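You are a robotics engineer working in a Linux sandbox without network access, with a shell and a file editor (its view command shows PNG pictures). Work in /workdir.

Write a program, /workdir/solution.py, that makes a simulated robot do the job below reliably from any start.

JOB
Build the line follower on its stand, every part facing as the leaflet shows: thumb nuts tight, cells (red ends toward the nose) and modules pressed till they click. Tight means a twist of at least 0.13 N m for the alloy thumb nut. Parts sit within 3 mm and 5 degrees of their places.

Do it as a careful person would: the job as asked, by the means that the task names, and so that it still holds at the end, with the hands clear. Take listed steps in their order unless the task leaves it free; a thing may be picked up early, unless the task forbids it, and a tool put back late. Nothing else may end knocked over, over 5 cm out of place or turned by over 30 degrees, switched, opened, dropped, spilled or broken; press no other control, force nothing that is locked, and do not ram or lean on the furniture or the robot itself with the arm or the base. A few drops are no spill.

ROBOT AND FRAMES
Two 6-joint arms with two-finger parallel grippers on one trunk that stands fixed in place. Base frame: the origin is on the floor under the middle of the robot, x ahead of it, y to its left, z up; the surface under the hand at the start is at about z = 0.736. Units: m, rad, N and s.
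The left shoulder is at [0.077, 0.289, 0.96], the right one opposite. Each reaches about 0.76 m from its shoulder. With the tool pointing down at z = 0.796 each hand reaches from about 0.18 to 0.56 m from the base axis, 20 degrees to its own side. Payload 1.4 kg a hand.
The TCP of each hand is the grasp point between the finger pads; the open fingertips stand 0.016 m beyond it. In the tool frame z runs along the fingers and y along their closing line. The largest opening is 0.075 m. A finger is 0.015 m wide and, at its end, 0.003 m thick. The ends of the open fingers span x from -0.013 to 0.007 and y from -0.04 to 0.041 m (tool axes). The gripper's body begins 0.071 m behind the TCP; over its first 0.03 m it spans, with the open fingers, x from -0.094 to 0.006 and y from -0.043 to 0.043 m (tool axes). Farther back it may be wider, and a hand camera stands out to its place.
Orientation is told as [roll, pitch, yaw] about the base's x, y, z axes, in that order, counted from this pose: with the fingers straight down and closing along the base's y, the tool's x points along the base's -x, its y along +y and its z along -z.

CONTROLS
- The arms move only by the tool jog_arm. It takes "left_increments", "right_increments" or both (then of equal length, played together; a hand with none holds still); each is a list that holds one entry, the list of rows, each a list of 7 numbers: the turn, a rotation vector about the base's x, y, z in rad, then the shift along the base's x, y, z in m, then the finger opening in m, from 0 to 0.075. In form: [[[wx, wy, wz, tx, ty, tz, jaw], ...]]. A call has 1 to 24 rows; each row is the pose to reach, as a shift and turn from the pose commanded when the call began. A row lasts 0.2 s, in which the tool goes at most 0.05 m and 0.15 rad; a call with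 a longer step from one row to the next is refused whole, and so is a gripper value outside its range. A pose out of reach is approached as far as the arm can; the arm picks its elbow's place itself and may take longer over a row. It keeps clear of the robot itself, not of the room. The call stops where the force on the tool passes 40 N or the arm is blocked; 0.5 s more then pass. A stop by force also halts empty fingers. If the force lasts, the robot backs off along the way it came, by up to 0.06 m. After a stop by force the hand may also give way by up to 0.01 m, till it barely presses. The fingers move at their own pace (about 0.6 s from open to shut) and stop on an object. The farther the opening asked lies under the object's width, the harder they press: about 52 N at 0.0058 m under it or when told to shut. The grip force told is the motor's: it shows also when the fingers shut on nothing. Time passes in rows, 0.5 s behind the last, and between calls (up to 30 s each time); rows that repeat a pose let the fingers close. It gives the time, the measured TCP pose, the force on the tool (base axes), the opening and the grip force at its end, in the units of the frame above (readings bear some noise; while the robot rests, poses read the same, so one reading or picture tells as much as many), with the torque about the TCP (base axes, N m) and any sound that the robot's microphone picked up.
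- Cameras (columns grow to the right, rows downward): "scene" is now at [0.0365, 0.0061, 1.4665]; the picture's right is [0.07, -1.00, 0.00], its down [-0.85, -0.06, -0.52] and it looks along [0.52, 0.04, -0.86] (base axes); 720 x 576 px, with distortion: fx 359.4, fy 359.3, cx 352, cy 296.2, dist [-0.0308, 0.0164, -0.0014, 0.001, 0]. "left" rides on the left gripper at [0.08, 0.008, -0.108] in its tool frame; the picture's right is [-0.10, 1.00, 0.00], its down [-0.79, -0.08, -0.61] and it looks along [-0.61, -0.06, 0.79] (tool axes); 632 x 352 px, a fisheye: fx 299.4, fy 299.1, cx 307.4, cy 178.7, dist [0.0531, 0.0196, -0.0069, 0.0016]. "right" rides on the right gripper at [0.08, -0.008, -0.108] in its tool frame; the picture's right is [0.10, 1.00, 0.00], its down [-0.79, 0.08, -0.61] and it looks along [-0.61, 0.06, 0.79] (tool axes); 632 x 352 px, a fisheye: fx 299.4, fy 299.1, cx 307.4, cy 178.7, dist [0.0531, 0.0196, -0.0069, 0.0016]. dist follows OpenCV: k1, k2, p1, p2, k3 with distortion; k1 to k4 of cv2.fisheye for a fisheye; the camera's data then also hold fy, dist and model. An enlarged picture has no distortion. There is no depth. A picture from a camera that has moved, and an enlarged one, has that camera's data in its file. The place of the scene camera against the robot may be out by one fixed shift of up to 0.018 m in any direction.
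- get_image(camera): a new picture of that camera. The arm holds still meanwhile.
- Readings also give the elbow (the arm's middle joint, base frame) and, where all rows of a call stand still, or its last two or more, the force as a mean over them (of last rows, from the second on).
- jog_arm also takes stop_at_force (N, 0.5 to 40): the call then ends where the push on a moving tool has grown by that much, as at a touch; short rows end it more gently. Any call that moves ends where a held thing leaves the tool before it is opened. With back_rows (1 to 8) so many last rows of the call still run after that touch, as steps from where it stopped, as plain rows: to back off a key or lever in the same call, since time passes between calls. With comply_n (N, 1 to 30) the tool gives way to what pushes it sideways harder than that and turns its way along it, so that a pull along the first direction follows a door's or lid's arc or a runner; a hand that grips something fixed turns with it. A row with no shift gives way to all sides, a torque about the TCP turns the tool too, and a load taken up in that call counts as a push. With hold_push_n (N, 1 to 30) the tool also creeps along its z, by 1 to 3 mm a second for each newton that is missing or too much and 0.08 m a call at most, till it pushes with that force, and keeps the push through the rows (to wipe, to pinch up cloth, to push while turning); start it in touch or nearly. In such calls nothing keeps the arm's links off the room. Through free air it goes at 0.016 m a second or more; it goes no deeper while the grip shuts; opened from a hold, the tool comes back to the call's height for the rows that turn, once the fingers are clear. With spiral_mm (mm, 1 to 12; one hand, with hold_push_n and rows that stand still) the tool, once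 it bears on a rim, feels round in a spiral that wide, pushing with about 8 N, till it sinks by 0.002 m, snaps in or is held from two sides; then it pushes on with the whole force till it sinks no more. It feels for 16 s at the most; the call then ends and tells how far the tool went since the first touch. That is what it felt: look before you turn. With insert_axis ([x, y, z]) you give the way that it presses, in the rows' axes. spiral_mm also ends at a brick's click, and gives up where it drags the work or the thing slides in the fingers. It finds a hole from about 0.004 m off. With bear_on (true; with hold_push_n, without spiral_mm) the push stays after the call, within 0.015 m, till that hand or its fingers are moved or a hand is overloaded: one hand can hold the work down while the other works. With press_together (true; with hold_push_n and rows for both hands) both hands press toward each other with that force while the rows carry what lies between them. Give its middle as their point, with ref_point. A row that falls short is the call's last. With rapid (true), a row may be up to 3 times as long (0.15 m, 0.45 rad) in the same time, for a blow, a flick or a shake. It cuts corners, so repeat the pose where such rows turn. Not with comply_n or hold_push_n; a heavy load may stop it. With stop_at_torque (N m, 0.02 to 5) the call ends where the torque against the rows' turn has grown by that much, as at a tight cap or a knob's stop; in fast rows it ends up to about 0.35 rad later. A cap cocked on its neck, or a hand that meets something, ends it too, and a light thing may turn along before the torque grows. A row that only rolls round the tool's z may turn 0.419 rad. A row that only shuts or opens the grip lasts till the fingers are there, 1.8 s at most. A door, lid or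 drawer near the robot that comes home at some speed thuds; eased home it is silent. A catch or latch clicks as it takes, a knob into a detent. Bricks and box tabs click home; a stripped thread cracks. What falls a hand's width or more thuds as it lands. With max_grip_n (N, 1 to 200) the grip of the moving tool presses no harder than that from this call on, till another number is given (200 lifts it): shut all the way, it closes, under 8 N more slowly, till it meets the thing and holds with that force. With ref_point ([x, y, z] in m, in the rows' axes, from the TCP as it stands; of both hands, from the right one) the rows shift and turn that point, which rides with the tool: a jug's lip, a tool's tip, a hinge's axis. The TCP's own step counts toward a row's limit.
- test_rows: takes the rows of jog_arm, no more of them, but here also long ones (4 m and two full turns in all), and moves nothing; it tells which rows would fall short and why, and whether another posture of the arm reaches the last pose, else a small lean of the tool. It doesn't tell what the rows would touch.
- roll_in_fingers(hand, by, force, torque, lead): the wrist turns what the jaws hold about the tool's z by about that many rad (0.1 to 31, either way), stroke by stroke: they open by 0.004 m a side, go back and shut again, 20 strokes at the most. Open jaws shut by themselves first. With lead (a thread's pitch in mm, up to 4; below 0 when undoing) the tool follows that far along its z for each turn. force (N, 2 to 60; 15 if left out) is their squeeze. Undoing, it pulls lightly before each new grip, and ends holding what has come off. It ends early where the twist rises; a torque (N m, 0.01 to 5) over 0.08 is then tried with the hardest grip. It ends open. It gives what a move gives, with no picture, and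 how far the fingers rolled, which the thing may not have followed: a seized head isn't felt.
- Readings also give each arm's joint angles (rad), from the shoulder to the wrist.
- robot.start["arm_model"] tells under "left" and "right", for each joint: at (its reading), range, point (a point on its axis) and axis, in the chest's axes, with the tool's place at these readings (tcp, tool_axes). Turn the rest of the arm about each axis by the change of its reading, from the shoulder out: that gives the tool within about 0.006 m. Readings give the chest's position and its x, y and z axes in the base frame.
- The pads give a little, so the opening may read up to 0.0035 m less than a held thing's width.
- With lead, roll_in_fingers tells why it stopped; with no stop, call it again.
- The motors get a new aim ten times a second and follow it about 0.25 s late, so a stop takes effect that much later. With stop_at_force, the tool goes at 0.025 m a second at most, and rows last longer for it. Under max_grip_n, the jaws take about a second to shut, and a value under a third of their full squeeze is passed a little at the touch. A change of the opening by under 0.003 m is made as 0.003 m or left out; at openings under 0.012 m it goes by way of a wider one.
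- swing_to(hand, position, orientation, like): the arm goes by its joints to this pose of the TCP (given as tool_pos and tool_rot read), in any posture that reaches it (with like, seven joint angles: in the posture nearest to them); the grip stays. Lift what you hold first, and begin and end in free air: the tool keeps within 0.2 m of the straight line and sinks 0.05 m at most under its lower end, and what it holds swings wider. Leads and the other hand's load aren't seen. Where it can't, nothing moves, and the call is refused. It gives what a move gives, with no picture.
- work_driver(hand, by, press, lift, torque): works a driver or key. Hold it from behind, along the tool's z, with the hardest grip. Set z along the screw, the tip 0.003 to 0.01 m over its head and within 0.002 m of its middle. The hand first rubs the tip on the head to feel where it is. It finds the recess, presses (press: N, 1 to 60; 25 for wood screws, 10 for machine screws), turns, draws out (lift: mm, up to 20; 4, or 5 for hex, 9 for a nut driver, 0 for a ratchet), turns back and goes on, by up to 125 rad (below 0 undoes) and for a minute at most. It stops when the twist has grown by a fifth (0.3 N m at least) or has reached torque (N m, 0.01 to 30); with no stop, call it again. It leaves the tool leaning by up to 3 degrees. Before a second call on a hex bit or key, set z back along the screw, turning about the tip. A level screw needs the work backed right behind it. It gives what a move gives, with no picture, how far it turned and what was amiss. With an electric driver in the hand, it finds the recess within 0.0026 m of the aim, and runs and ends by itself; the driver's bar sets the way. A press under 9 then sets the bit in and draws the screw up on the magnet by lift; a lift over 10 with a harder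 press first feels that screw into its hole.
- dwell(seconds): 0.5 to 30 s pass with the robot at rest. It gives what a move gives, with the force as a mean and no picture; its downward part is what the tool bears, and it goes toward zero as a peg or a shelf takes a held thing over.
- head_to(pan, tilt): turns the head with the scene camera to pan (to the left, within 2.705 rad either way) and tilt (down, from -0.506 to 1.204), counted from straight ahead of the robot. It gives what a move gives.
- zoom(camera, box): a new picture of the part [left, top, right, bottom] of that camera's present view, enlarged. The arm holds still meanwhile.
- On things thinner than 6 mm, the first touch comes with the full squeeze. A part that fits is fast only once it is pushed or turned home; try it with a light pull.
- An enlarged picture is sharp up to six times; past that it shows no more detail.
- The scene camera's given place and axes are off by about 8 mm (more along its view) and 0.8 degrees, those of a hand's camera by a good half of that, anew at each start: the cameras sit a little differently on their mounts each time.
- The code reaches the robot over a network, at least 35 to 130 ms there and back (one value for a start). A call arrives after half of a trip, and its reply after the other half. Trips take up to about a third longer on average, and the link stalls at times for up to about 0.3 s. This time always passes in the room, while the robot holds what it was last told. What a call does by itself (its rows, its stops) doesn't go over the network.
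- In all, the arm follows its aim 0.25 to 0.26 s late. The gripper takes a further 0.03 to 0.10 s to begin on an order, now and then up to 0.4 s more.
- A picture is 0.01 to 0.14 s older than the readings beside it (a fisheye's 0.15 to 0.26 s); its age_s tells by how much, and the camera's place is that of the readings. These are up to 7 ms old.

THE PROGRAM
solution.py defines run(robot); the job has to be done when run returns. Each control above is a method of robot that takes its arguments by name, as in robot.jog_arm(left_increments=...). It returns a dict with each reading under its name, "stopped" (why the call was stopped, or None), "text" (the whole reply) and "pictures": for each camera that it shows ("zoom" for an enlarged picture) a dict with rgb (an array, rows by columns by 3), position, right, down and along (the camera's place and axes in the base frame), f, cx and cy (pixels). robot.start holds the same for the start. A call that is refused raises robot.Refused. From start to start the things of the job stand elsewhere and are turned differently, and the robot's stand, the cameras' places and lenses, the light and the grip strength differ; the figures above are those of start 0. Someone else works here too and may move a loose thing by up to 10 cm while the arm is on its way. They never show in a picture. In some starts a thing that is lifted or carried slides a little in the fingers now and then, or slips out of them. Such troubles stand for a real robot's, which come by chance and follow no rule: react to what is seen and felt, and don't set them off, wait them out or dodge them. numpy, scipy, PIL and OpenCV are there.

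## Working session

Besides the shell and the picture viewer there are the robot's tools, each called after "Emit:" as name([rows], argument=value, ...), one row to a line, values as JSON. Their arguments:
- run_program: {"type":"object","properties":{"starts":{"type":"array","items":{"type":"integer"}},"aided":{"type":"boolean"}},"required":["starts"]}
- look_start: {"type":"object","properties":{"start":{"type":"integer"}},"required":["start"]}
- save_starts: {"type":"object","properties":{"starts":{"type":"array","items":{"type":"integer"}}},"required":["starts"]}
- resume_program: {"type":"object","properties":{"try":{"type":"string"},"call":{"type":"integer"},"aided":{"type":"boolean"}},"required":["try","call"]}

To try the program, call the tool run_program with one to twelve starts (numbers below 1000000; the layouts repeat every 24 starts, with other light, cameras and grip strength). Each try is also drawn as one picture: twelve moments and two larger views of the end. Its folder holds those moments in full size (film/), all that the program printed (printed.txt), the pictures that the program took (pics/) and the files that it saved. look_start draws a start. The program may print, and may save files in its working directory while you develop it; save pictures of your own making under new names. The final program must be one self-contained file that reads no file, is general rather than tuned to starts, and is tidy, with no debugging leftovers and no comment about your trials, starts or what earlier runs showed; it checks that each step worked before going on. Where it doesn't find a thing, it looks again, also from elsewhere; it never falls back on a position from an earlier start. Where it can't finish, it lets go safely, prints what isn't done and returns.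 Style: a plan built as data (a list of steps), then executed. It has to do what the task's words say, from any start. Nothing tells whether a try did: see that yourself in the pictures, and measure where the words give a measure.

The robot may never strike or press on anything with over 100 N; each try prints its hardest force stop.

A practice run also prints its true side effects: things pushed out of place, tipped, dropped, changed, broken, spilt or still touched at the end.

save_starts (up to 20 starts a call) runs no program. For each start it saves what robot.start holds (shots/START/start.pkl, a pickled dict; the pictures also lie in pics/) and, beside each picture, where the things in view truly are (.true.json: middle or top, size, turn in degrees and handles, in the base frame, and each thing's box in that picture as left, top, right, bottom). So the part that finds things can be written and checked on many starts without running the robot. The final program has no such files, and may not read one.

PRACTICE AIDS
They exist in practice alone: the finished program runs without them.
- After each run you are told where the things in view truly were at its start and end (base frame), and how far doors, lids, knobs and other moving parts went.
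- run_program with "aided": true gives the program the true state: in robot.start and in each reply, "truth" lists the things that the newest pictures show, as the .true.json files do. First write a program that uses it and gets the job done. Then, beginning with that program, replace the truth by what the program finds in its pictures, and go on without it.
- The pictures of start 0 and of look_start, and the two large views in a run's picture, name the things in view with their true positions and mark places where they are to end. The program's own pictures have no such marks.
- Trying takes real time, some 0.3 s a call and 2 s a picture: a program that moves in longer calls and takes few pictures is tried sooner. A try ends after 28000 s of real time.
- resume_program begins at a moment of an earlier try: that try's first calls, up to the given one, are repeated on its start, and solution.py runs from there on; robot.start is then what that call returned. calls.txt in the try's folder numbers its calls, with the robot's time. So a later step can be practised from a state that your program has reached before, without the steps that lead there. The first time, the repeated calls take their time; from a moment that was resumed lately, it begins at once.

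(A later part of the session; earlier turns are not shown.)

```bash
cd /workdir; awk '/STEP 2 /,/STEP 3 /' runs/060_start7/log.txt | grep -vE "nudge|look " | cut -c1-130 | head -100
```

```text
[127 227s] === STEP 2 clamp bar
[127 227s] start clamp bar 7.58 left width 18.0 34.0 skew 0.0 along [ 0.    0.5  -0.87] tip [  0.   -28.62   2.07] 37
[128 234s]   travel left 14 to [-397.03  -55.38   59.56] miss [ 0.62  0.27  0.63 -3.03  1.23  1.64] None
[130 234s] study [-394.  -20.   15.] [('clam', 0, 419, 864, 0.82), ('clam', 0, 419, 864, 0.82)]
[130 234s]   found off by [ 0.04 -0.05  0.18  0.49  0.81  0.17]
[131 237s]   at grip [ 0.57  0.16 -0.62  2.83  2.05  0.27]
[134 240s]   settled [ 0.28 -0.42 -0.47 -0.23 -0.74 -0.16] [-0.03 -1.83 -0.93]
[135 242s]   gripped 16.8 of 18.0 50.1
[137 244s]   held 0.78 [-0.77 -0.09 -0.24 -0.57 -0.1  -0.08]
[137 244s] stop 3.93 True [114.   -0.   51.8] tilt 0.0 along [ 0.01  0.5  -0.86] 34.0
[138 248s]   travel left 15 to [120.18 -44.7   96.7 ] miss [ 0.02 -0.11 -0.65  6.44 -6.85 -0.41] None
[139 248s]   held 0.77 [ 0.29  0.03 -0.01  0.    0.02  0.03]
[141 250s]   held 0.74 [-0.21  0.04  0.09 -0.05  0.01 -0.02]
[141 250s]   line up [ 0.15  0.11 -0.2  -0.6  -0.54  0.23] [ 0.1   0.07 -0.13 -1.09 -0.95  0.11]
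[146 258s]   lined   [-0.33 -0.47  0.24 -0.85 -0.02 -0.16]
[147 259s]   dipped [ 0.26  1.1  -0.35  1.34  1.6  15.17] gate 17.2 [-8.85 -6.    0.52]
[148 259s]   held 0.62 [ 0.28 -0.3  -0.12  0.04  0.    0.  ]
[148 259s]   seen   [ 0.57  0.74 -0.35  1.68  1.38 15.65]
[150 264s]   held 0.65 [ 0.06 -0.04  0.03  0.   -0.   -0.01]
[150 264s]   rubbed [ 0.57 -0.3  -0.43  1.47  1.36 16.49]
[152 269s]   held 0.72 [-0.15 -0.16  0.14 -0.04 -0.03  0.  ]
[152 269s]   rubbed [ 0.66 -0.12 -0.46  3.17  3.8  17.58]
[155 272s]   held 0.77 [-0.   -0.02  0.03  0.01  0.01 -0.01]
[155 272s]   line up [-0.21 -0.31  0.19 -0.71  0.17 -0.34] [-0.14 -0.21  0.12 -1.06  0.37 -0.17]
[159 278s]   lined   [ 0.02 -0.52 -0.03 -0.48 -0.07  0.84]
[160 279s]   dipped [-0.46  1.38  0.05  0.07  2.01 11.54] gate 17.2 [-7.06 -4.98 -0.37]
[161 279s]   held 0.67 [ 0.17 -0.1  -0.12  0.06  0.   -0.  ]
[161 279s]   line up [ 0.26 -1.02 -0.1   0.68 -0.32 -2.83] [ 0.17 -0.68 -0.06  2.24  0.12 -1.41]
[162 281s]   lined   [ 0.64 -0.13 -0.5   0.9   0.36 -0.83]
[163 283s]   dipped [-1.22  0.62  0.77  0.23  1.36  4.69] gate 6 [-8.44 -5.59  1.42]
[164 283s]   held 0.69 [ 0.   -0.53  0.08  0.03  0.02 -0.02]
[164 283s]   seen   [-0.71  0.52  0.63  0.33  1.52  5.17]
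[166 288s]   held 0.6 [ 0.12 -0.71  0.06 -0.08  0.02  0.01]
[166 288s]   rubbed [ 0.91 -0.04 -0.23  0.95  2.2   5.15]
[168 292s]   held 0.58 [ 0.07 -0.63 -0.03  0.02 -0.    0.  ]
[168 292s]   rubbed [ 1.11 -0.24 -0.3   0.8   2.55  6.21]
[170 295s]   held 0.66 [ 0.05 -0.01 -0.13 -0.03 -0.06  0.01]
[170 295s]   line up [-1.11  0.3   0.2  -0.14 -0.43 -5.16] [-0.74  0.2   0.13  1.8   0.38 -2.58]
[171 295s]   held 0.67 [ 0.01 -0.    0.   -0.   -0.    0.  ]
[171 295s]   line up [-1.11  0.3   0.2  -0.14 -0.45 -5.15] [-0.74  0.2   0.14  1.78  0.35 -2.57]
[172 295s]   held 0.67 [ 0.    0.01  0.   -0.    0.    0.  ]
[172 295s]   line up [-1.1   0.31  0.21 -0.14 -0.44 -5.15] [-0.73  0.2   0.14  1.78  0.37 -2.57]
[173 298s]   lined   [-0.3   0.12 -0.06 -0.72  0.9   0.75]
[174 299s]   dipped [0.31 0.01 0.12 0.77 1.46 6.05] gate 6 [-1.32 -1.24  0.88]
[175 299s]   held 0.59 [-0.05  0.04  0.12  0.02  0.07 -0.01]
[175 299s]   seen   [0.32 0.1  0.17 0.82 1.81 6.39]
[177 304s]   held 0.68 [-0.01 -0.64 -0.01 -0.   -0.05 -0.01]
[177 304s]   rubbed [ 0.91 -0.1  -0.16  0.22  1.99  3.65]
[178 306s]   down [ 0.65 -0.29  0.06  0.8   1.32  3.99] [-9.41 -6.15 -1.19]
[180 310s]   held 0.65 [ 0.1  -0.67 -0.01  0.    0.02 -0.01]
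[180 310s]   bedded [ 1.04 -0.34 -0.21  0.69  2.1   5.08] [ 6.32  4.04 -0.84]
[184 315s]   held 0.69 [ 0.07 -0.26 -0.08 -0.03 -0.05  0.01]
[184 315s]   line up [-1.25  0.49  0.5  -1.66 -1.81 -6.48] [-0.83  0.33  0.33 -0.23 -0.8  -3.24]
[187 318s]   held 0.74 [ 0.04  0.01 -0.    0.01 -0.   -0.01]
[187 318s]   line up [-1.33  0.68  0.54 -2.77 -2.49 -6.54] [-0.89  0.45  0.36 -2.06 -1.46 -3.27]
[190 322s]   held 0.71 [-0.02 -0.02  0.01 -0.    0.01  0.01]
[190 322s]   line up [-1.18  0.63  0.16 -2.82 -2.41 -6.52] [-0.79  0.42  0.1  -2.15 -1.39 -3.26]
[194 328s]   lined   [-0.64  0.3  -0.16 -2.47 -1.57 -3.28]
[195 329s]   dipped [ 1.39 -0.36  0.36  4.32  6.02 15.81] gate 6 [5.05 2.47 8.24]
[196 329s]   held 0.74 [ 0.02 -0.03  0.03 -0.01 -0.    0.  ]
[196 329s]   seen   [ 1.51 -0.37  0.25  4.83  4.93 15.77]
[198 334s]   held 0.7 [-0.04 -0.31  0.01 -0.01 -0.01 -0.  ]
[198 334s]   rubbed [ 1.56 -1.42 -0.33  5.9   6.12 16.06]
[200 338s]   held 0.74 [-0.12 -1.41  0.12  0.02  0.01  0.01]
[200 338s]   rubbed [ 2.89 -1.   -0.23  5.31  6.59 16.11]
[204 343s]   held 0.76 [-0.03 -0.3   0.05  0.01  0.01 -0.01]
[204 343s]   line up [-1.13  0.58  0.37 -4.01 -1.63 -6.32] [-0.75  0.39  0.24 -4.22 -0.63 -3.16]
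[207 347s]   held 0.71 [ 0.08 -0.06 -0.05 -0.03 -0.03  0.01]
[207 347s]   line up [-1.55  0.42  0.56 -3.22 -4.17 -6.58] [-1.03  0.28  0.37 -2.82 -3.14 -3.29]
[210 350s]   held 0.69 [ 0.04 -0.09 -0.04  0.02  0.03  0.01]
[210 350s]   line up [-1.42  0.27  0.59 -2.23 -3.23 -6.55] [-0.95  0.18  0.39 -1.17 -2.19 -3.27]
[215 356s]   lined   [-0.61  0.72  0.29 -3.63 -0.51 -4.37]
[216 358s]   dipped [ 0.91 -1.08 -0.43  6.58  5.65 15.13] gate 6 [2.03 0.66 5.41]
[217 358s]   held 0.79 [-0.14 -0.83  0.09  0.01  0.01 -0.01]
[217 358s]   seen   [ 1.74 -1.07 -0.43  7.1   5.4  15.94]
[219 362s]   slide search 0.45 34.45 0.78 96.94 [-1.04 -5.56 -0.9   0.01  0.23 -1.11]
[219 362s]   held 0.78 [-0.26 -1.2   0.07  0.65  0.06 -0.99]
[219 362s]   rubbed [ 2.26 -1.58 -0.33  7.37  5.11 16.65]
[221 367s]   held 0.75 [-0.11 -2.04 -0.02 -0.01 -0.02 -0.  ]
[221 367s]   rubbed [ 3.38 -1.06 -0.04  2.89  6.66 17.51]
[224 370s]   held 0.7 [-0.13 -0.1   0.03  0.    0.07 -0.04]
[224 370s]   line up [-0.58  1.01 -0.07  0.47 -0.77 -3.44] [-0.39  0.67 -0.05  2.09 -0.21 -1.72]
[227 374s]   lined   [-0.24  0.53  0.47 -0.28 -0.47  0.82]
[228 376s]   dipped [ 0.39 -0.7  -0.71  0.42  0.8   4.68] gate 6 [2.48 1.26 5.63]
[229 376s]   held 0.73 [ 0.33 -1.52 -0.18  0.04 -0.04 -0.03]
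[229 376s]   seen   [ 1.72 -1.05 -0.59  0.78  1.14  5.21]
[231 380s]   held 0.75 [-0.18 -1.8   0.13 -0.01  0.01 -0.04]
[231 380s]   rubbed [ 2.93 -1.23 -0.12 -0.74  1.   11.08]
[233 385s]   slide search 0.5 43.26 0.72 87.12 [-0.47 -3.89 -0.61 -0.32  0.1  -0.15]
[233 385s]   held 0.72 [ 0.11 -1.08 -0.1   0.01 -0.06  0.02]
[233 385s]   rubbed [ 2.37 -1.39 -0.33 -5.55 -2.2  16.01]
[237 390s]   held 0.83 [ 0.13 -0.15  0.02 -0.    0.04 -0.01]
[237 390s]   line up [-2.37  3.08 -0.13  1.81 -0.25 -7.33] [-1.58  2.06 -0.09  5.7   0.96 -3.67]
[240 393s]   held 0.72 [ 0.03  0.01 -0.01  0.04  0.02 -0.04]
[240 393s]   line up [-1.97  3.84 -0.05 -1.1   0.74 -6.26] [-1.32  2.56 -0.03  0.45  1.77 -3.13]
[242 395s]   held 0.79 [-0.02  0.01  0.01 -0.    0.   -0.  ]
[242 395s]   line up [-2.17  3.59 -0.11 -0.33 -0.01 -6.07] [-1.45  2.39 -0.08  1.67  0.99 -3.03]
[244 398s]   lined   [-1.21  2.11 -0.17 -1.45 -0.71  4.33]
[245 399s]   dipped [ 2.22 -3.65  0.24  0.99  2.3   5.48] gate 6 [3.13 1.83 5.63]
[246 399s]   held 0.75 [-0.01  0.32  0.07 -0.08 -0.01  0.01]
```

```bash
cd /workdir/dev; grep -v '#D' src/l_fit.py
```

```text
# ----------------------------------------------------------------------------
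# Fitting a held part to its seat
# ----------------------------------------------------------------------------

ABOVE_GATE = 3.2 * MM
PRESSES = (19, 26, 31, 35, 37)
PRESSED_AT = {"range sensor": (3.9, 0, 30), "driver": (0, -3, 11)}
FEELING = np.array([(0, 0), (1.2, 0), (-1.2, 0), (0, 0.6), (0, -0.6), (2.2, 0)]) * MM


@dataclass(frozen=True)
class Gate:
    """A narrow place on a part's way down (mm and degrees): how high above the seat it is, how far
    the part may be off there along x and y and turned about each axis, how far aside it is best led,
    how far below it the part has surely passed, by how much the part seems farther off than it is,
    how much of a benefit of the doubt its height gets after each vain try, and on which side a wall guides it."""
    height: float
    play: tuple
    turns: tuple
    aside: tuple = (0, 0)
    through: float = 1.8
    beyond: float = 0.5
    benefit: float = 0.0
    wall: tuple = (0, 0)

    def gauge(self, slant):
        """What counts is how far a part is from the slanted line along which it will be dipped."""
        skew = np.eye(6)
        skew[3:5, 5] = -slant[:2]
        return skew / np.r_[np.radians(self.turns), np.multiply([*self.play, 2.0], MM)][:, None]


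def height_over(hand, goal):
    middle = hand.held.solid.middle
    return apply(hand.load, middle)[2] - apply(goal, middle)[2]


def watch(shop, hand):
    """Look at the held part near its seat, where there is no room to make up for a big slide."""
    hold = hand.hold
    inspect(shop, hand)
    slide = difference(hand.hold, hold)
    if norm(slide[:3]) > 6 * DEG or norm(slide[3:]) > 4 * MM:
        raise Trouble(f"the {hand.held.kind} has slid in the fingers")


def line_up(shop, hand, target, point, gauge):
    """Bring the held part to a pose: roughly at first, and finely once the camera has seen it close by."""
    for _ in range(3):
        hand.settle(target @ inverse(hand.hold), point, gauge / 3, 2)
        watch(shop, hand)
        miss = twist_of(target @ inverse(hand.load), point)
        if norm(miss[3:]) < 5 * MM:
            break
    hand.settle(target @ inverse(hand.hold), point, gauge, 8)


def rub(hand, target, point, gate, width):
    """Let a part that bears lightly on a rim wander round a pose below it, so that it can drop in."""
    angles = np.arange(1, 15) * np.pi / 3.5
    sizes = width * np.minimum(1, np.linspace(4, 0.5, len(angles)))
    twists = [np.r_[0, 0, 0.5 * gate.turns[2] * DEG * np.sin(1.5 * angle), MM * np.cos(angle), MM * np.sin(angle), 0]
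              for angle in angles]
    path = [hand.joints(motion(size * twist, point) @ target @ inverse(hand.hold))
            for size, twist in zip(sizes, twists)]
    hand.send(hand.aims_along(hand.q, [*path, hand.joints(target @ inverse(hand.hold))])[0])


def pass_gate(shop, hand, goal, gate, floor):
    """The part is dipped in by the shoulder alone: with all other joints at rest its way is known best."""
    sight = unit((apply(hand.load, hand.held.solid.middle) - hand.camera[:3, 3]) * [1, 1, 0])
    way = shift(*(gate.aside + gate.beyond * sight[:2]) * MM) @ goal
    height = gate.height * MM
    point = apply(way, hand.held.solid.middle * [1, 1, 0]) + height * UP
    depth = min(height - floor + 0.5 * MM, 4.5 * MM)
    mark = height - min(0.4 * depth, gate.through * MM)

    def passed():
        astray = norm(twist_of(hand.load @ inverse(way), point)[3:5])
        return height_over(hand, goal) < mark and astray < 5.5 * MM

    for toward, across in FEELING:
        if passed():
            return
        swing = hand.calibration.jacobian(hand.q, point)[3:, 1]
        offset = toward * sight + across * np.cross(UP, sight)
        start = shift(*(offset + height * UP + ABOVE_GATE * swing / swing[2])) @ way
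        if height_over(hand, start) < -2 * MM:
            hand.follow(hand.line(shift(z=MM - height_over(hand, start)) @ hand.pose, 0.002))
        elif height_over(hand, start) > 2.5 * MM:
            hand.approach(start @ inverse(hand.hold))
        line_up(shop, hand, start, point, gate.gauge(swing / swing[2]))
        fall = height_over(hand, goal) - height
        dipped = [hand.q + np.eye(6)[1] * sink / -swing[2] for sink in fall + depth * np.array([0, 0.45, 1, 1])]
        hand.send(list(hand.aim_for(np.array(dipped), np.eye(6)[1])))
        if height_over(hand, goal) > height - 0.75 * depth:
            watch(shop, hand)
        for width in (1.5, 3):
            if not passed():
                rub(hand, shift(*np.multiply(gate.wall, width * MM), height - depth) @ way, point, gate, width)
                watch(shop, hand)
        mark += gate.benefit * MM
    if not passed():
        raise Trouble(f"the {hand.held.kind} does not go into its seat")


def press(hand, point, force):
    hand.bear_down(point, force * np.array([0.3, 0.6, 0.85, 1, 1, 1, 1, 0.6, 0.25, 0]))


def press_home(shop, hand, goal, gate):
    """Press harder and harder until the part clicks, and then once more, as its seat may have a second catch."""
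    for force in PRESSES:
        clicked = hand.clicks
        press(hand, apply(hand.load, hand.held.solid.middle), force)
        if clicked:
            return
        if not hand.clicks:
            inspect(shop, hand)
            miss = difference(hand.load, goal)
            if norm(miss[3:5]) > 1.1 * MM or norm(miss[:3]) > 4 * DEG:
                hand.follow(hand.line(shift(z=gate.height * MM + ABOVE_GATE - miss[5]) @ hand.pose, 0.002))
                pass_gate(shop, hand, goal, gate, 0)


def prodding_pose(shop, part, point):
    """The hand and the pose, as upright as may be, in which the fingertips stand on a point of a part."""
    azimuths = (0, np.pi) if part.kind == "range sensor" else np.arange(12) * np.pi / 6
    turns = np.array([rot_z(azimuth) @ rot_y(lean * DEG) @ rot_x(cant * DEG) @ TOOL_DOWN
                      for azimuth in azimuths for lean in range(-30, 31, 10) for cant in (-12, 0, 12)])
    tools, terrain = frame(turns, point - turns @ TIP), shop.terrain(part)
    grips = Grips(tools, *np.outer([PROD, 0, PROD], np.ones(len(tools))))
    askew = 20 * tools[:, 2, 1] ** 2 - Terrain([part.body]).clearance(apply(tools, opened(FINGERTIPS, PROD)), 2) / MM
    costs = {hand: holds(hand, tools[None], grips, terrain, care=12)[0][0] + askew + (hand is not shop.working)
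             for hand in shop.hands}
    hand = min(costs, key=lambda hand: costs[hand].min())
    if not np.isfinite(costs[hand].min()):
        raise Trouble(f"the {part.kind} cannot be pressed from above")
    return hand, tools[costs[hand].argmin()]


def press_from_above(shop, part, goal):
    """Where the pads slide before a part clicks, the fingertips are set on top of it; gives the hand that did it."""
    spot = np.array(PRESSED_AT.get(part.kind, (0, 0, 10))) * MM
    hand, tool = prodding_pose(shop, part, apply(goal, spot))
    hand.jaw, hand.clicks = PROD, 0
    shop.travel(hand, hand.joints(shift(z=HOVER + 0.01) @ tool))
    guesses = [shift(z=height * MM) @ goal for height in (2, 7)]
    if not locate(shop, hand, part, guesses, goal) or norm((part.middle - apply(goal, part.solid.middle))[:2]) > 3 * MM:
        raise Trouble(f"the {part.kind} does not lie in the mouth of its seat")
    point = apply(part.pose, spot)
    tool = shift(*(point - apply(tool, TIP))) @ tool
    tool = shift(z=-Terrain([part.body]).clearance(apply(tool, opened(FINGERTIPS, PROD)))) @ tool
    hand.approach(shift(z=3 * MM) @ tool)
    hand.settle(shift(z=3 * MM) @ tool, point, np.diag(1 / np.r_[0.05, 0.05, 0.05, MM, MM, 2 * MM]))
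    hand.approach(shift(z=-MM) @ tool)
    for force in PRESSES:
        clicked = hand.clicks
        press(hand, point, force)
        if clicked:
            break
    withdraw(hand)
    if not hand.clicks:
        raise Trouble(f"the {part.kind} does not click")
    return hand


def bed_down(shop, hand, goal, gate):
    """Rub a part down that hangs a little above its seat; if that lifts it out, it is led in again."""
    for width in (1.5, 3, 1.5):
        if height_over(hand, goal) > 1.5 * MM:
            rub(hand, shift(z=-1.5 * MM) @ goal, apply(goal, hand.held.solid.middle), gate, width)
            inspect(shop, hand)
            pass_gate(shop, hand, goal, gate, 0)


def insert(shop, hand, goal, gates):
    """Lead the held part down through its gates until it rests."""
    margin = 0.014 + 2 * np.sqrt(hand.calibration.doubt(hand.joints(goal @ inverse(hand.hold)))[5, 5])
    above = shift(*gates[0].aside * np.full(2, MM), gates[0].height * MM + margin) @ goal
    shop.travel(hand, hand.joints(above @ inverse(hand.hold)))
    inspect(shop, hand, 0.2)
    hand.clicks = 0
    for gate, floor in zip(gates, [gate.height * MM + ABOVE_GATE for gate in gates[1:]] + [0]):
        pass_gate(shop, hand, goal, gate, floor)
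    if height_over(hand, goal) > 1.5 * MM:
        hand.approach(shift(z=-0.5 * MM) @ goal @ inverse(hand.hold))
```

```bash
cd /workdir; awk '/^\[138 /,/^\[200 /' runs/060_start7/log.txt | grep -vE "held " | cut -c1-140 | head -90
```

```text
[138 248s]   travel left 15 to [120.18 -44.7   96.7 ] miss [ 0.02 -0.11 -0.65  6.44 -6.85 -0.41] None
[139 248s]   look 0.82 696 [-0.12  0.02  0.01 -1.01  0.7   0.22]
[141 250s]   look 0.79 504 [-0.02  0.01  0.14 -0.4   0.96 -0.88]
[141 250s]   line up [ 0.15  0.11 -0.2  -0.6  -0.54  0.23] [ 0.1   0.07 -0.13 -1.09 -0.95  0.11]
[142 253s]     nudge [ 0.    0.    0.    0.    0.   13.05] [ 0.    0.96 -0.35 -0.75  0.   12.44] 
[143 254s]     nudge [0.   0.   0.   0.   0.   5.73] [ 0.   -0.05  0.01  0.04  0.    0.  ] 
[144 255s]     nudge [0.   0.   0.   0.   0.   5.57] [ 0.    0.21  0.01 -0.06 -0.13  1.61] 
[145 256s]     nudge [ -5.1    0.     0.     0.   -14.17   0.  ] [-19.42  -0.39   0.1    0.68 -15.     0.  ] 
[146 258s]     nudge [14.14  0.    0.    0.    0.   -4.95] [13.42 -0.21  0.62  0.16 -0.24 -3.95] 
[146 258s]   lined   [-0.33 -0.47  0.24 -0.85 -0.02 -0.16]
[147 259s]   dipped [ 0.26  1.1  -0.35  1.34  1.6  15.17] gate 17.2 [-8.85 -6.    0.52]
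[148 259s]   look 0.8 512 [ 0.01 -0.05  0.04  0.27 -0.25  0.5 ]
[148 259s]   seen   [ 0.57  0.74 -0.35  1.68  1.38 15.65]
[150 264s]   look 0.79 524 [-0.01  0.04 -0.05 -0.04 -0.28 -0.26]
[150 264s]   rubbed [ 0.57 -0.3  -0.43  1.47  1.36 16.49]
[152 269s]   look 0.78 512 [ 0.02 -0.   -0.07  0.64  0.21 -0.14]
[152 269s]   rubbed [ 0.66 -0.12 -0.46  3.17  3.8  17.58]
[154 272s]     nudge [ 0.    6.98  0.   12.75 -1.73 -2.46] [ 0.    4.66  3.31 10.26  0.   -5.31] 
[155 272s]   look 0.78 501 [-0.07  0.03  0.02 -0.13 -0.16 -0.02]
[155 272s]   line up [-0.21 -0.31  0.19 -0.71  0.17 -0.34] [-0.14 -0.21  0.12 -1.06  0.37 -0.17]
[156 274s]     nudge [ 0.    0.    0.    0.   -2.82  1.65] [  0.     0.31 -13.9    8.47  -2.41  -0.86] 
[157 275s]     nudge [ 0.    7.41  0.    0.    0.   12.08] [ 0.   16.01 -3.26 -0.13  0.   11.79] 
[158 277s]     nudge [  0.    -7.5    0.     6.99   0.   -11.77] [  0.   -10.73  -3.27   3.96   0.    -3.96] 
[159 278s]     nudge [ 0.    4.76  0.    5.31  0.   -9.11] [  0.     8.8   -1.47   5.91  -0.15 -10.49] 
[159 278s]   lined   [ 0.02 -0.52 -0.03 -0.48 -0.07  0.84]
[160 279s]   dipped [-0.46  1.38  0.05  0.07  2.01 11.54] gate 17.2 [-7.06 -4.98 -0.37]
[161 279s]   look 0.82 515 [ 0.07 -0.12  0.03  0.02 -0.24  0.39]
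[161 279s]   line up [ 0.26 -1.02 -0.1   0.68 -0.32 -2.83] [ 0.17 -0.68 -0.06  2.24  0.12 -1.41]
[162 281s]     nudge [ 6.08  0.    0.    0.   22.8  -9.07] [  4.2    0.76  -0.62   0.56  15.05 -13.61] 
[162 281s]   lined   [ 0.64 -0.13 -0.5   0.9   0.36 -0.83]
[163 283s]   dipped [-1.22  0.62  0.77  0.23  1.36  4.69] gate 6 [-8.44 -5.59  1.42]
[164 283s]   look 0.79 508 [-0.04 -0.06 -0.06 -0.31  0.02  0.28]
[164 283s]   seen   [-0.71  0.52  0.63  0.33  1.52  5.17]
[166 288s]   look 0.75 470 [ 0.09  0.05 -0.04  0.02 -0.5  -0.57]
[166 288s]   rubbed [ 0.91 -0.04 -0.23  0.95  2.2   5.15]
[168 292s]   look 0.78 494 [-0.07 -0.04 -0.02 -0.54  0.15  0.32]
[168 292s]   rubbed [ 1.11 -0.24 -0.3   0.8   2.55  6.21]
[170 295s]   look 0.82 506 [-0.02  0.03  0.   -0.22  0.2  -0.22]
[170 295s]   line up [-1.11  0.3   0.2  -0.14 -0.43 -5.16] [-0.74  0.2   0.13  1.8   0.38 -2.58]
[171 295s]   look 0.82 506 [ 0.    0.    0.   -0.01  0.02 -0.02]
[171 295s]   line up [-1.11  0.3   0.2  -0.14 -0.45 -5.15] [-0.74  0.2   0.14  1.78  0.35 -2.57]
[172 295s]   look 0.81 502 [-0.    0.   -0.   -0.   -0.02  0.01]
[172 295s]   line up [-1.1   0.31  0.21 -0.14 -0.44 -5.15] [-0.73  0.2   0.14  1.78  0.37 -2.57]
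[173 298s]     nudge [  0.     9.09   0.     0.     3.48 -12.3 ] [ 0.   15.76 -8.37  4.13  5.98 -7.95] 
[173 298s]   lined   [-0.3   0.12 -0.06 -0.72  0.9   0.75]
[174 299s]   dipped [0.31 0.01 0.12 0.77 1.46 6.05] gate 6 [-1.32 -1.24  0.88]
[175 299s]   look 0.79 504 [0.03 0.01 0.13 0.21 0.4  0.2 ]
[175 299s]   seen   [0.32 0.1  0.17 0.82 1.81 6.39]
[177 304s]   look 0.77 482 [-0.05 -0.   -0.1  -0.01 -0.35 -0.24]
[177 304s]   rubbed [ 0.91 -0.1  -0.16  0.22  1.99  3.65]
[178 306s]   down [ 0.65 -0.29  0.06  0.8   1.32  3.99] [-9.41 -6.15 -1.19]
[180 310s]   look 0.79 502 [-0.01 -0.05  0.03 -0.19  0.12  0.21]
[180 310s]   bedded [ 1.04 -0.34 -0.21  0.69  2.1   5.08] [ 6.32  4.04 -0.84]
[182 314s]     nudge [ 0.   16.73  0.    6.84  3.81 -1.27] [ 0.    2.42  7.85 -1.35  3.66 -4.25] BLOCKED
[183 315s]     nudge [ 0.   11.23  0.    0.    0.    4.68] [ 0.    1.98 -3.74  2.77  0.    9.16] BLOCKED
[184 315s]   look 0.8 501 [-0.04  0.05  0.04 -0.34  0.21 -0.36]
[184 315s]   line up [-1.25  0.49  0.5  -1.66 -1.81 -6.48] [-0.83  0.33  0.33 -0.23 -0.8  -3.24]
[185 317s]     nudge [ 0.   11.35  0.    0.    0.    0.  ] [ 0.    0.72 -0.65  1.16  0.    0.  ] BLOCKED
[186 318s]     nudge [ 0.   10.9   0.    0.    0.   -2.03] [ 0.    3.4  -5.09 -1.23  0.    0.  ] 
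[187 318s]   look 0.79 479 [ 0.02 -0.04 -0.02  0.25  0.08  0.26]
[187 318s]   line up [-1.33  0.68  0.54 -2.77 -2.49 -6.54] [-0.89  0.45  0.36 -2.06 -1.46 -3.27]
[188 321s]     nudge [ 0.   10.33  0.    7.91  2.02 -2.52] [  0.     7.92 -15.38  11.94   0.    -6.12] 
[189 322s]     nudge [ 0.    9.86  0.    7.82  1.61 -1.08] [ 0.    1.47 -4.04  3.31  0.   -1.18] BLOCKED
[190 322s]   look 0.78 467 [ 0.03  0.03  0.03 -0.15  0.1   0.02]
[190 322s]   line up [-1.18  0.63  0.16 -2.82 -2.41 -6.52] [-0.79  0.42  0.1  -2.15 -1.39 -3.26]
[191 324s]     nudge [ 0.   10.94  0.    7.68  0.   -6.44] [  0.     8.15 -17.33  12.83  -1.21  -1.62] 
[192 325s]     nudge [ 0.   10.91  0.    8.22  2.81 -2.6 ] [  0.     8.3  -15.95  11.84   0.31  -5.76] 
[193 326s]     nudge [ 0.   10.35  0.    8.27  2.17  0.  ] [ 0.    1.27 -2.99  1.58  0.   -0.08] BLOCKED
[194 328s]     nudge [ 0.   10.52  0.    8.86  2.15  0.  ] [ 0.   -0.08  0.1  -0.11  0.    0.  ] BLOCKED
[194 328s]   lined   [-0.64  0.3  -0.16 -2.47 -1.57 -3.28]
[195 329s]   dipped [ 1.39 -0.36  0.36  4.32  6.02 15.81] gate 6 [5.05 2.47 8.24]
[196 329s]   look 0.77 472 [ 0.06  0.05 -0.08  0.28 -1.24 -0.16]
[196 329s]   seen   [ 1.51 -0.37  0.25  4.83  4.93 15.77]
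[198 334s]   look 0.77 472 [-0.07 -0.07 -0.04 -0.06  0.5   0.15]
[198 334s]   rubbed [ 1.56 -1.42 -0.33  5.9   6.12 16.06]
[200 338s]   look 0.76 467 [-0.02 -0.03  0.06 -0.33  0.04 -0.11]
```

```bash
cd /workdir/dev; grep -v '#D' src/e_arm.py
```

```text
# ----------------------------------------------------------------------------
# An arm: its kinematics, its calibration from pictures and its moves
# ----------------------------------------------------------------------------

TOOL_DOWN = np.diag([-1.0, 1, -1])
LINKS = np.array([[0, 0, 0], [20, 0, 0], [0, 0, 264], [245, 0, 60], [74, 0, 0], [0, 0, 0]]) * MM
JOINT_AXES, JOINT_SIGNS = (2, 1, 1, 1, 2, 0), (1, 1, 1, 1, -1, 1)
WRIST_TO_TOOL = frame(rot_y(np.pi / 2), (0.1663, 0, -0.044))
JOINT_LOW = np.array([-1.6, -1.5, -1.05, -1.5, -1.5, -2.03])
JOINT_HIGH = np.array([1.6, 2.0, 1.4, 1.5, 1.5, 2.03])
READ_ZEROS = np.array([0, 0, 90, 0, 90, 0]) * DEG
LINK_MASSES = np.array([0.15, 1.14, 0.69, 0.46, 0.37, 0.9])
LINK_MIDDLES = np.array([[0, 0, 0], [0, 0, 130], [125, 0, 55], [50, 0, 0], [10, 0, 0], [70, 0, -20]]) * MM
MOTOR_STIFFNESS = np.array([80.0, 80, 80, 10, 10, 10])
FLEX = np.array([0.03, 0.056, 0.035, 0.05, 0.055, 0.04])
ROWS_LATE = np.repeat([0.3, 0.75], 3)
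AIM_NOISE = np.repeat([0.0017, 0.5 * MM], 3)
GEAR_PLAY = np.array([2.7, 0, 0, 0, 0.7, 0.9]) * 1e-3
OPEN = 0.075


class Trouble(Exception):
    """A step did not go as planned."""


def link_frames(q):
    """The frames of the six links for joint angles (..., 6), from the arm's foot."""
    frames = [np.eye(4)]
    for k in range(6):
        frames.append(frames[-1] @ frame(rot_axis(JOINT_AXES[k], JOINT_SIGNS[k] * q[..., k]), LINKS[k]))
    return np.stack(frames[1:], axis=-3)


def forward(q):
    return link_frames(q)[..., 5, :, :] @ WRIST_TO_TOOL


def backward(T):
    """Joint angles for tool poses (..., 4, 4); the elbow is held straight where a pose is too far."""
    wrist = T @ inverse(WRIST_TO_TOOL)
    x, y, z = np.moveaxis(wrist[..., :3, 3], -1, 0)
    swing = np.arctan2(y, x)
    hand = rot_z(-swing) @ wrist[..., :3, :3]
    lean = -np.arcsin(np.clip(hand[..., 1, 0], -1, 1))
    pitch = np.arctan2(-hand[..., 2, 0], hand[..., 0, 0])
    rest = rot_z(lean) @ rot_y(-pitch) @ hand
    out, up = np.hypot(x, y) - LINKS[1, 0] - LINKS[4, 0] * np.cos(pitch), z + LINKS[4, 0] * np.sin(pitch)
    upper, fore = LINKS[2, 2], norm(LINKS[3])
    bend = np.arccos(np.clip((out ** 2 + up ** 2 - upper ** 2 - fore ** 2) / (2 * upper * fore), -1, 1))
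    shoulder = np.arctan2(out, up) - np.arctan2(fore * np.sin(bend), upper + fore * np.cos(bend))
    elbow = bend - np.arctan2(LINKS[3, 0], LINKS[3, 2])
    return np.stack([swing, shoulder, elbow, pitch - shoulder - elbow, lean,
                     np.arctan2(rest[..., 2, 1], rest[..., 1, 1])], axis=-1)


def joint_lines(q):
    frames = link_frames(q)
    axes = np.stack([JOINT_SIGNS[k] * frames[..., k, :3, JOINT_AXES[k]] for k in range(6)], axis=-2)
    return frames, axes, frames[..., :3, 3]


def jacobian(q, point):
    """The twist about a point of the hand (rows) for a turn of each joint (columns)."""
    _, axes, origins = joint_lines(q)
    return np.swapaxes(np.concatenate([axes, np.cross(axes, point[..., None, :] - origins)], axis=-1), -1, -2)


def gravity_torques(q):
    frames, axes, origins = joint_lines(q)
    middles = (frames[..., :3, :3] @ LINK_MIDDLES[:, :, None])[..., 0] + origins
    carried = np.cumsum(LINK_MASSES[::-1])[::-1, None]
    moments = np.flip(np.cumsum(np.flip(middles * LINK_MASSES[:, None], -2), axis=-2), -2) - carried * origins
    return np.sum(np.cross(moments, [0, 0, -9.81]) * axes, axis=-1)


def aim_scatter(q):
    """How far the aim of each motor strays from what is asked."""
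    return np.minimum(np.linalg.norm(np.linalg.pinv(jacobian(q, forward(q)[:3, 3])) * AIM_NOISE, axis=1), 0.012)


def read_pose(reply, hand):
    turn = Rotation.from_euler("xyz", reply[hand + "_tool_rot"]).as_matrix()
    return frame(turn @ TOOL_DOWN, reply[hand + "_tool_pos"])


def camera_pose(picture):
    left, _, right = np.linalg.svd(np.c_[picture["right"], picture["down"], picture["along"]])
    return frame(left @ right, picture["position"])


class Calibration:
    """Where a hand truly is, in the board's frame, at given motor readings.

    The unknowns are the pose of the arm's foot, offsets of the joints, their give under
    gravity and the seat of the tool. What the newest picture adds is trusted near where it was taken.
    """

    SPREAD = np.r_[0.01, 0.01, 0.03, 0.02, 0.02, 0.02, 0.02, 0.05, 0.07, 0.1, 0.04, 0.05,
                   1e-4, 0.002, 0.004, 0.015, 0.015, 0.01, 0.01, 0.01, 0.01, 0.0015, 0.0015, 0.0015]
    UNEXPLAINED = np.r_[0.002, 0.002, 0.002, 0.0008, 0.0008, 0.0006]

    def __init__(self, foot):
        self.first_foot = foot
        self.sightings = []
        self.covariance = np.diag(self.SPREAD ** 2)
        self.latest = (np.zeros(6), np.zeros(6))
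        self.adopt(np.zeros(24))

    def adopt(self, values):
        self.values = values
        self.foot = moved(self.first_foot, values[:6])
        self.seat = moved(np.eye(4), values[18:])

    def slack(self, q):
        return self.values[6:12] + self.values[12:18] * gravity_torques(q)

    def modelled(self, q):
        return self.foot @ forward(q + self.slack(q)) @ self.seat

    def local(self, q):
        where, residual = self.latest
        return residual * np.exp(-np.sum((q - where) ** 2) / 0.4 ** 2)

    def pose(self, q):
        return moved(self.modelled(q), self.local(q))

    def rough_joints(self, T):
        true = backward(inverse(self.foot) @ T @ inverse(self.seat))
        return true - self.slack(true - self.values[6:12])

    def joints(self, T):
        q = self.rough_joints(T)
        for _ in range(2):
            true = backward(inverse(self.foot) @ moved(T, -self.local(q)) @ inverse(self.seat))
            q = true - self.slack(q)
        return q

    def jacobian(self, q, point):
        J = jacobian(q + self.slack(q), apply(inverse(self.foot), point))
        return np.kron(np.eye(2), self.foot[:3, :3]) @ J

    def slopes(self, q):
        """The twist of the tool for a change of each unknown."""
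        T = self.modelled(q)
        J = self.jacobian(q, T[:3, 3])
        return np.c_[carry_twist(self.foot[:3, 3], T[:3, 3]), J, J * gravity_torques(q), np.kron(np.eye(2), T[:3, :3])]

    def doubt(self, q):
        """The covariance of the tool's pose."""
        slopes = self.slopes(q)
        return slopes @ self.covariance @ slopes.T + np.diag(self.UNEXPLAINED ** 2)

    def learn(self, q, pose, covariance):
        self.sightings = [s for s in self.sightings if norm(s[0] - q) > 0.08][-39:]
        self.sightings.append((q, pose, np.linalg.inv(covariance + np.diag(self.UNEXPLAINED ** 2))))
        for _ in range(3 if len(self.sightings) < 4 else 1):
            normal, pull = np.diag(self.SPREAD ** -2), -self.values / self.SPREAD ** 2
            for where, seen, weight in self.sightings:
                slopes, miss = self.slopes(where), difference(seen, self.modelled(where))
                weight = weight / max(1.0, miss @ weight @ miss / 25) ** (len(self.sightings) > 5)
                normal += slopes.T @ weight @ slopes
                pull += slopes.T @ weight @ miss
            self.covariance = np.linalg.inv(normal)
            self.adopt(self.values + self.covariance @ pull)
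        self.latest = (q, difference(pose, self.modelled(q)))


class Friction:
    """How far each motor's aim has to lead its joint: against its turning and, as a sag, either way.

    Both have a fixed part and a part that grows with the load.
    """

    SPREAD = np.array([0.0025, 0.025, 0.035, 0.002])

    def __init__(self):
        self.values = np.c_[np.array([5.5, 6, 5.5, 9, 10, 10]) * 1e-3, np.full(6, 0.145), np.full(6, 0.035),
                            np.zeros(6)]
        self.covariance = np.tile(np.diag(self.SPREAD ** 2), (6, 1, 1))

    @staticmethod
    def terms(q, direction, load=0.0):
        torque = gravity_torques(q) / MOTOR_STIFFNESS
        return np.stack(np.broadcast_arrays(direction, direction * np.abs(load - torque), -torque, 1), axis=-1)

    def lead(self, q, direction, load=0.0):
        return np.sum(self.terms(q, direction, load) * self.values, axis=-1)

    def learn(self, q, direction, short):
        """Take in by how much the joints that had a direction fell short."""
        terms = self.terms(q, direction) * np.abs(direction)[:, None]
        self.covariance += 0.06 * (np.diag(self.SPREAD ** 2) - self.covariance)
        linked = np.einsum("jab,jb->ja", self.covariance, terms)
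        gain = linked / (np.sum(linked * terms, axis=1) + aim_scatter(q) ** 2)[:, None]
        self.covariance -= gain[:, :, None] * linked[:, None]
        self.values = np.clip(self.values + gain * (direction * np.clip(direction * short, -0.014, 0.008))[:, None],
                              [0.001, 0.07, -0.05, -0.006], [0.018, 0.2, 0.12, 0.006])


class Arm:
    """Moves are planned in joint angles; each joint's aim leads it by its friction and its play."""

    def __init__(self, robot, hand, board):
        self.robot, self.hand = robot, hand
        self.side = 1 if hand == "left" else -1
        self.stand = shift(0.06, 0.3 * self.side, 0.96)
        self.calibration = Calibration(inverse(board) @ self.stand)
        self.friction, self.weight = Friction(), 0.0
        self.jaw, self.clicks = OPEN, 0
        self.q = self.aim = self.motors = backward(inverse(self.stand) @ read_pose(robot.start, hand))
        self.take(robot.start)

    def take_pose(self, reading, angles=None):
        """Blend the readings of tool and joints; the links follow the motors once the gears' play is used up."""
        tool = inverse(self.stand) @ reading
        motors = backward(tool)
        J = jacobian(motors, tool[:3, 3]) * np.repeat([1, 7], 3)[:, None]
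        signs = np.where(np.equal(JOINT_AXES, 1), 1, -self.side)
        told, trust = (self.motors, 0.05) if angles is None else ((np.delete(angles, 2) - READ_ZEROS) * signs, 1)
        self.motors = motors + np.linalg.solve(J.T @ J + trust * np.eye(6), trust * (told - motors))
        driven = self.motors - FLEX * (self.aim - self.motors)
        self.q = np.clip(self.q, driven - GEAR_PLAY, driven + GEAR_PLAY)

    def take(self, reply):
        """Take in the readings of a reply."""
        if reply.get("stopped"):
            self.aim = backward(inverse(self.stand) @ read_pose(reply, self.hand))
        self.gap, self.angles = reply[self.hand + "_finger_gap"], list(reply[self.hand + "_joint angles"])
        self.take_pose(read_pose(reply, self.hand), self.angles)
        self.listen(reply)
        self.twist, self.rested = reply[self.hand + "_wrist_torque"][2], False

    def listen(self, reply):
        sounds = " ".join(line for line in reply.get("text", "").splitlines() if "heard" in line)
        self.clicks += sounds.count("snap") + sounds.count("click")

    @property
    def pose(self):
        return self.calibration.pose(self.q)

    def joints(self, T):
        return self.calibration.joints(T)

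    def aim_for(self, q, direction, load=0.0):
        """The aims that bring the joints to these angles from a direction, or let them rest there."""
        carrying = self.weight * jacobian(q, forward(q)[..., :3, 3])[..., 5, :] / MOTOR_STIFFNESS
        return q + direction * GEAR_PLAY + self.friction.lead(q, direction, load) + carrying + load

    def send(self, aims, jaws=None, **options):
        """Play joint aims, one a row, with more rows put in where a step is too long."""
        jaws = [self.jaw] * len(aims) if jaws is None else jaws
        limit = np.array([0.14, 0.046]) * (3 if options.get("rapid") else 1)
        rows, last = [], self.aim
        for aim, jaw in zip(aims, jaws):
            count = 1
            while True:
                steps = np.linspace(last, aim, count + 1)
                poses = forward(steps)
                if np.all(np.linalg.norm(difference(poses[1:], poses[:-1]).reshape(-1, 2, 3), axis=2) < limit):
                    break
                count += 1
            rows += [(step, jaw) for step in steps[1:]]
            last = aim
        for first in range(0, len(rows), 24):
            batch = rows[first:first + 24]
            start = forward(self.aim)
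            increments = [[*difference(forward(aim), start).tolist(), float(jaw)] for aim, jaw in batch]
            reply = self.robot.jog_arm(**{self.hand + "_increments": [increments]}, **options)
            if "out of reach" in reply["text"]:
                reply["stopped"] = reply["stopped"] or "out of reach"
            self.aim, self.jaw = batch[-1]
            self.take(reply)
            if reply["stopped"]:
                self.swing(self.aim)
                break
        return reply

    def swing(self, aim):
        """Set the aim outright, to one near by: after a stop of either hand, this makes the aim known again."""
        pose = self.stand @ forward(aim)
        turn = Rotation.from_matrix(pose[:3, :3] @ TOOL_DOWN).as_euler("xyz")
        try:
            reply = self.robot.swing_to(hand=self.hand, position=pose[:3, 3].tolist(), orientation=turn.tolist(),
                                        like=self.angles)
        except self.robot.Refused:
            row = [*difference(forward(aim), forward(self.aim)).tolist(), self.jaw]
            reply = self.robot.jog_arm(**{self.hand + "_increments": [[row, row]]}, rapid=True)
        self.aim = aim
        self.take(reply)

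    def aims_along(self, start, path):
        """Aims for a path and for a last row at its end, led by as much as the joints lag; also the directions."""
        steps = np.diff(np.vstack([start, path, path[-1]]), axis=0)
        directions = np.clip(steps[:-1] / 1e-3, -1, 1)
        aims = self.aim_for(np.array(path), directions)
        return [*(aims + ROWS_LATE * (steps[:-1] + steps[1:]) / 2), aims[-1]], directions

    def follow(self, path, **options):
        """Lead the joints through a path of joint angles, one a row, and learn their friction."""
        start = self.q
        aims, directions = self.aims_along(start, path)
        reply = self.send(aims, **options)
        if not reply["stopped"]:
            steady = (np.abs(directions[-2:].mean(0)) == 1) & (np.abs(path[-1] - start) > 0.005)
            slow = len(path) > 2 and np.abs(path[-1] - path[-3]).max() < 0.04
            self.friction.learn(self.q, directions[-1] * steady * slow, path[-1] - self.q)
        return reply

    def line(self, T, step=0.02):
        """Joint angles along the straight way to a pose."""
        start = self.pose
        twist = difference(T, start)
        count = int(max(norm(twist[3:]) / step, norm(twist[:3]) / 0.12)) + 1
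        return [self.joints(between(start, T, (k + 1) / count)) for k in range(count)]

    def approach(self, T):
        """Go straight to a pose, ever more slowly."""
        start = self.pose
        length = max(norm(T[:3, 3] - start[:3, 3]), 0.002)
        left = [gap / length for gap in (0.06, 0.045, 0.03, 0.018, 0.009, 0.004, 0.0015, 0) if gap < 0.85 * length]
        return self.follow([self.joints(between(T, start, share)) for share in left])

    def nudge(self, miss, point, gauge):
        """Make up a small twist about a point with the joints that do it most surely; tells whether they were free."""
        slopes = self.calibration.jacobian(self.q, point)
        J, miss, scatter = gauge @ slopes, gauge @ miss, aim_scatter(self.q)
        best = (np.inf, np.zeros(6))
        for chosen in list(itertools.product((0, 1), repeat=6))[1:]:
            used = J * chosen
            turn = np.linalg.solve(used.T @ used + np.eye(6) / 0.05 ** 2, used.T @ miss)
            cost = np.sum((used @ turn - miss) ** 2) + 0.5 * np.sum((used * scatter) ** 2)
            best = min(best, (cost, turn), key=lambda item: item[0])
        start, direction = self.q, np.sign(best[1])
        meant = start + np.clip(best[1], -0.05, 0.05) - 0.3 * direction * scatter
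        stopped = self.send([self.aim_for(meant, direction)] * 3)["stopped"]
        short = direction * np.maximum(direction * (meant - self.q), 0)
        free = not stopped and norm(slopes[3:] @ short) < max(3.5 * MM, 0.6 * norm(slopes[3:] @ (meant - start)))
        if free:
            self.friction.learn(self.q, direction, meant - self.q)
        return free

    def settle(self, T, point, gauge, tries=4):
        """Nudge the tool to a pose; the gauge turns a twist about a point into multiples of what is allowed."""
        blocked = 0
        for _ in range(tries):
            miss = twist_of(T @ inverse(self.pose), point)
            if np.abs(gauge @ miss).max() < 1 or blocked > 1:
                break
            blocked += not self.nudge(miss, point, gauge)

    def loaded(self, q, point, wrench):
        """What is to be added to the aims so that the tool bears on a point with this torque and force."""
        return self.calibration.jacobian(q, point).T @ wrench / MOTOR_STIFFNESS

    def bear_down(self, point, forces):
        """Press down on a point with each of these forces for a row; the motors also have to wind up their gears."""
        loads = np.outer(forces, self.loaded(self.q, point, np.r_[0, 0, 0, -UP]))
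        return self.send(list(self.aim_for(self.q, np.clip(loads / 0.03, -1, 1), loads) + FLEX * loads))

    def grip(self, *openings):
        """Move the fingers to each of some openings in turn, and let the joints rest."""
        jaws = [openings[0], *openings]
        return self.send([self.aim_for(self.q, np.zeros(6))] * len(jaws), jaws)
```

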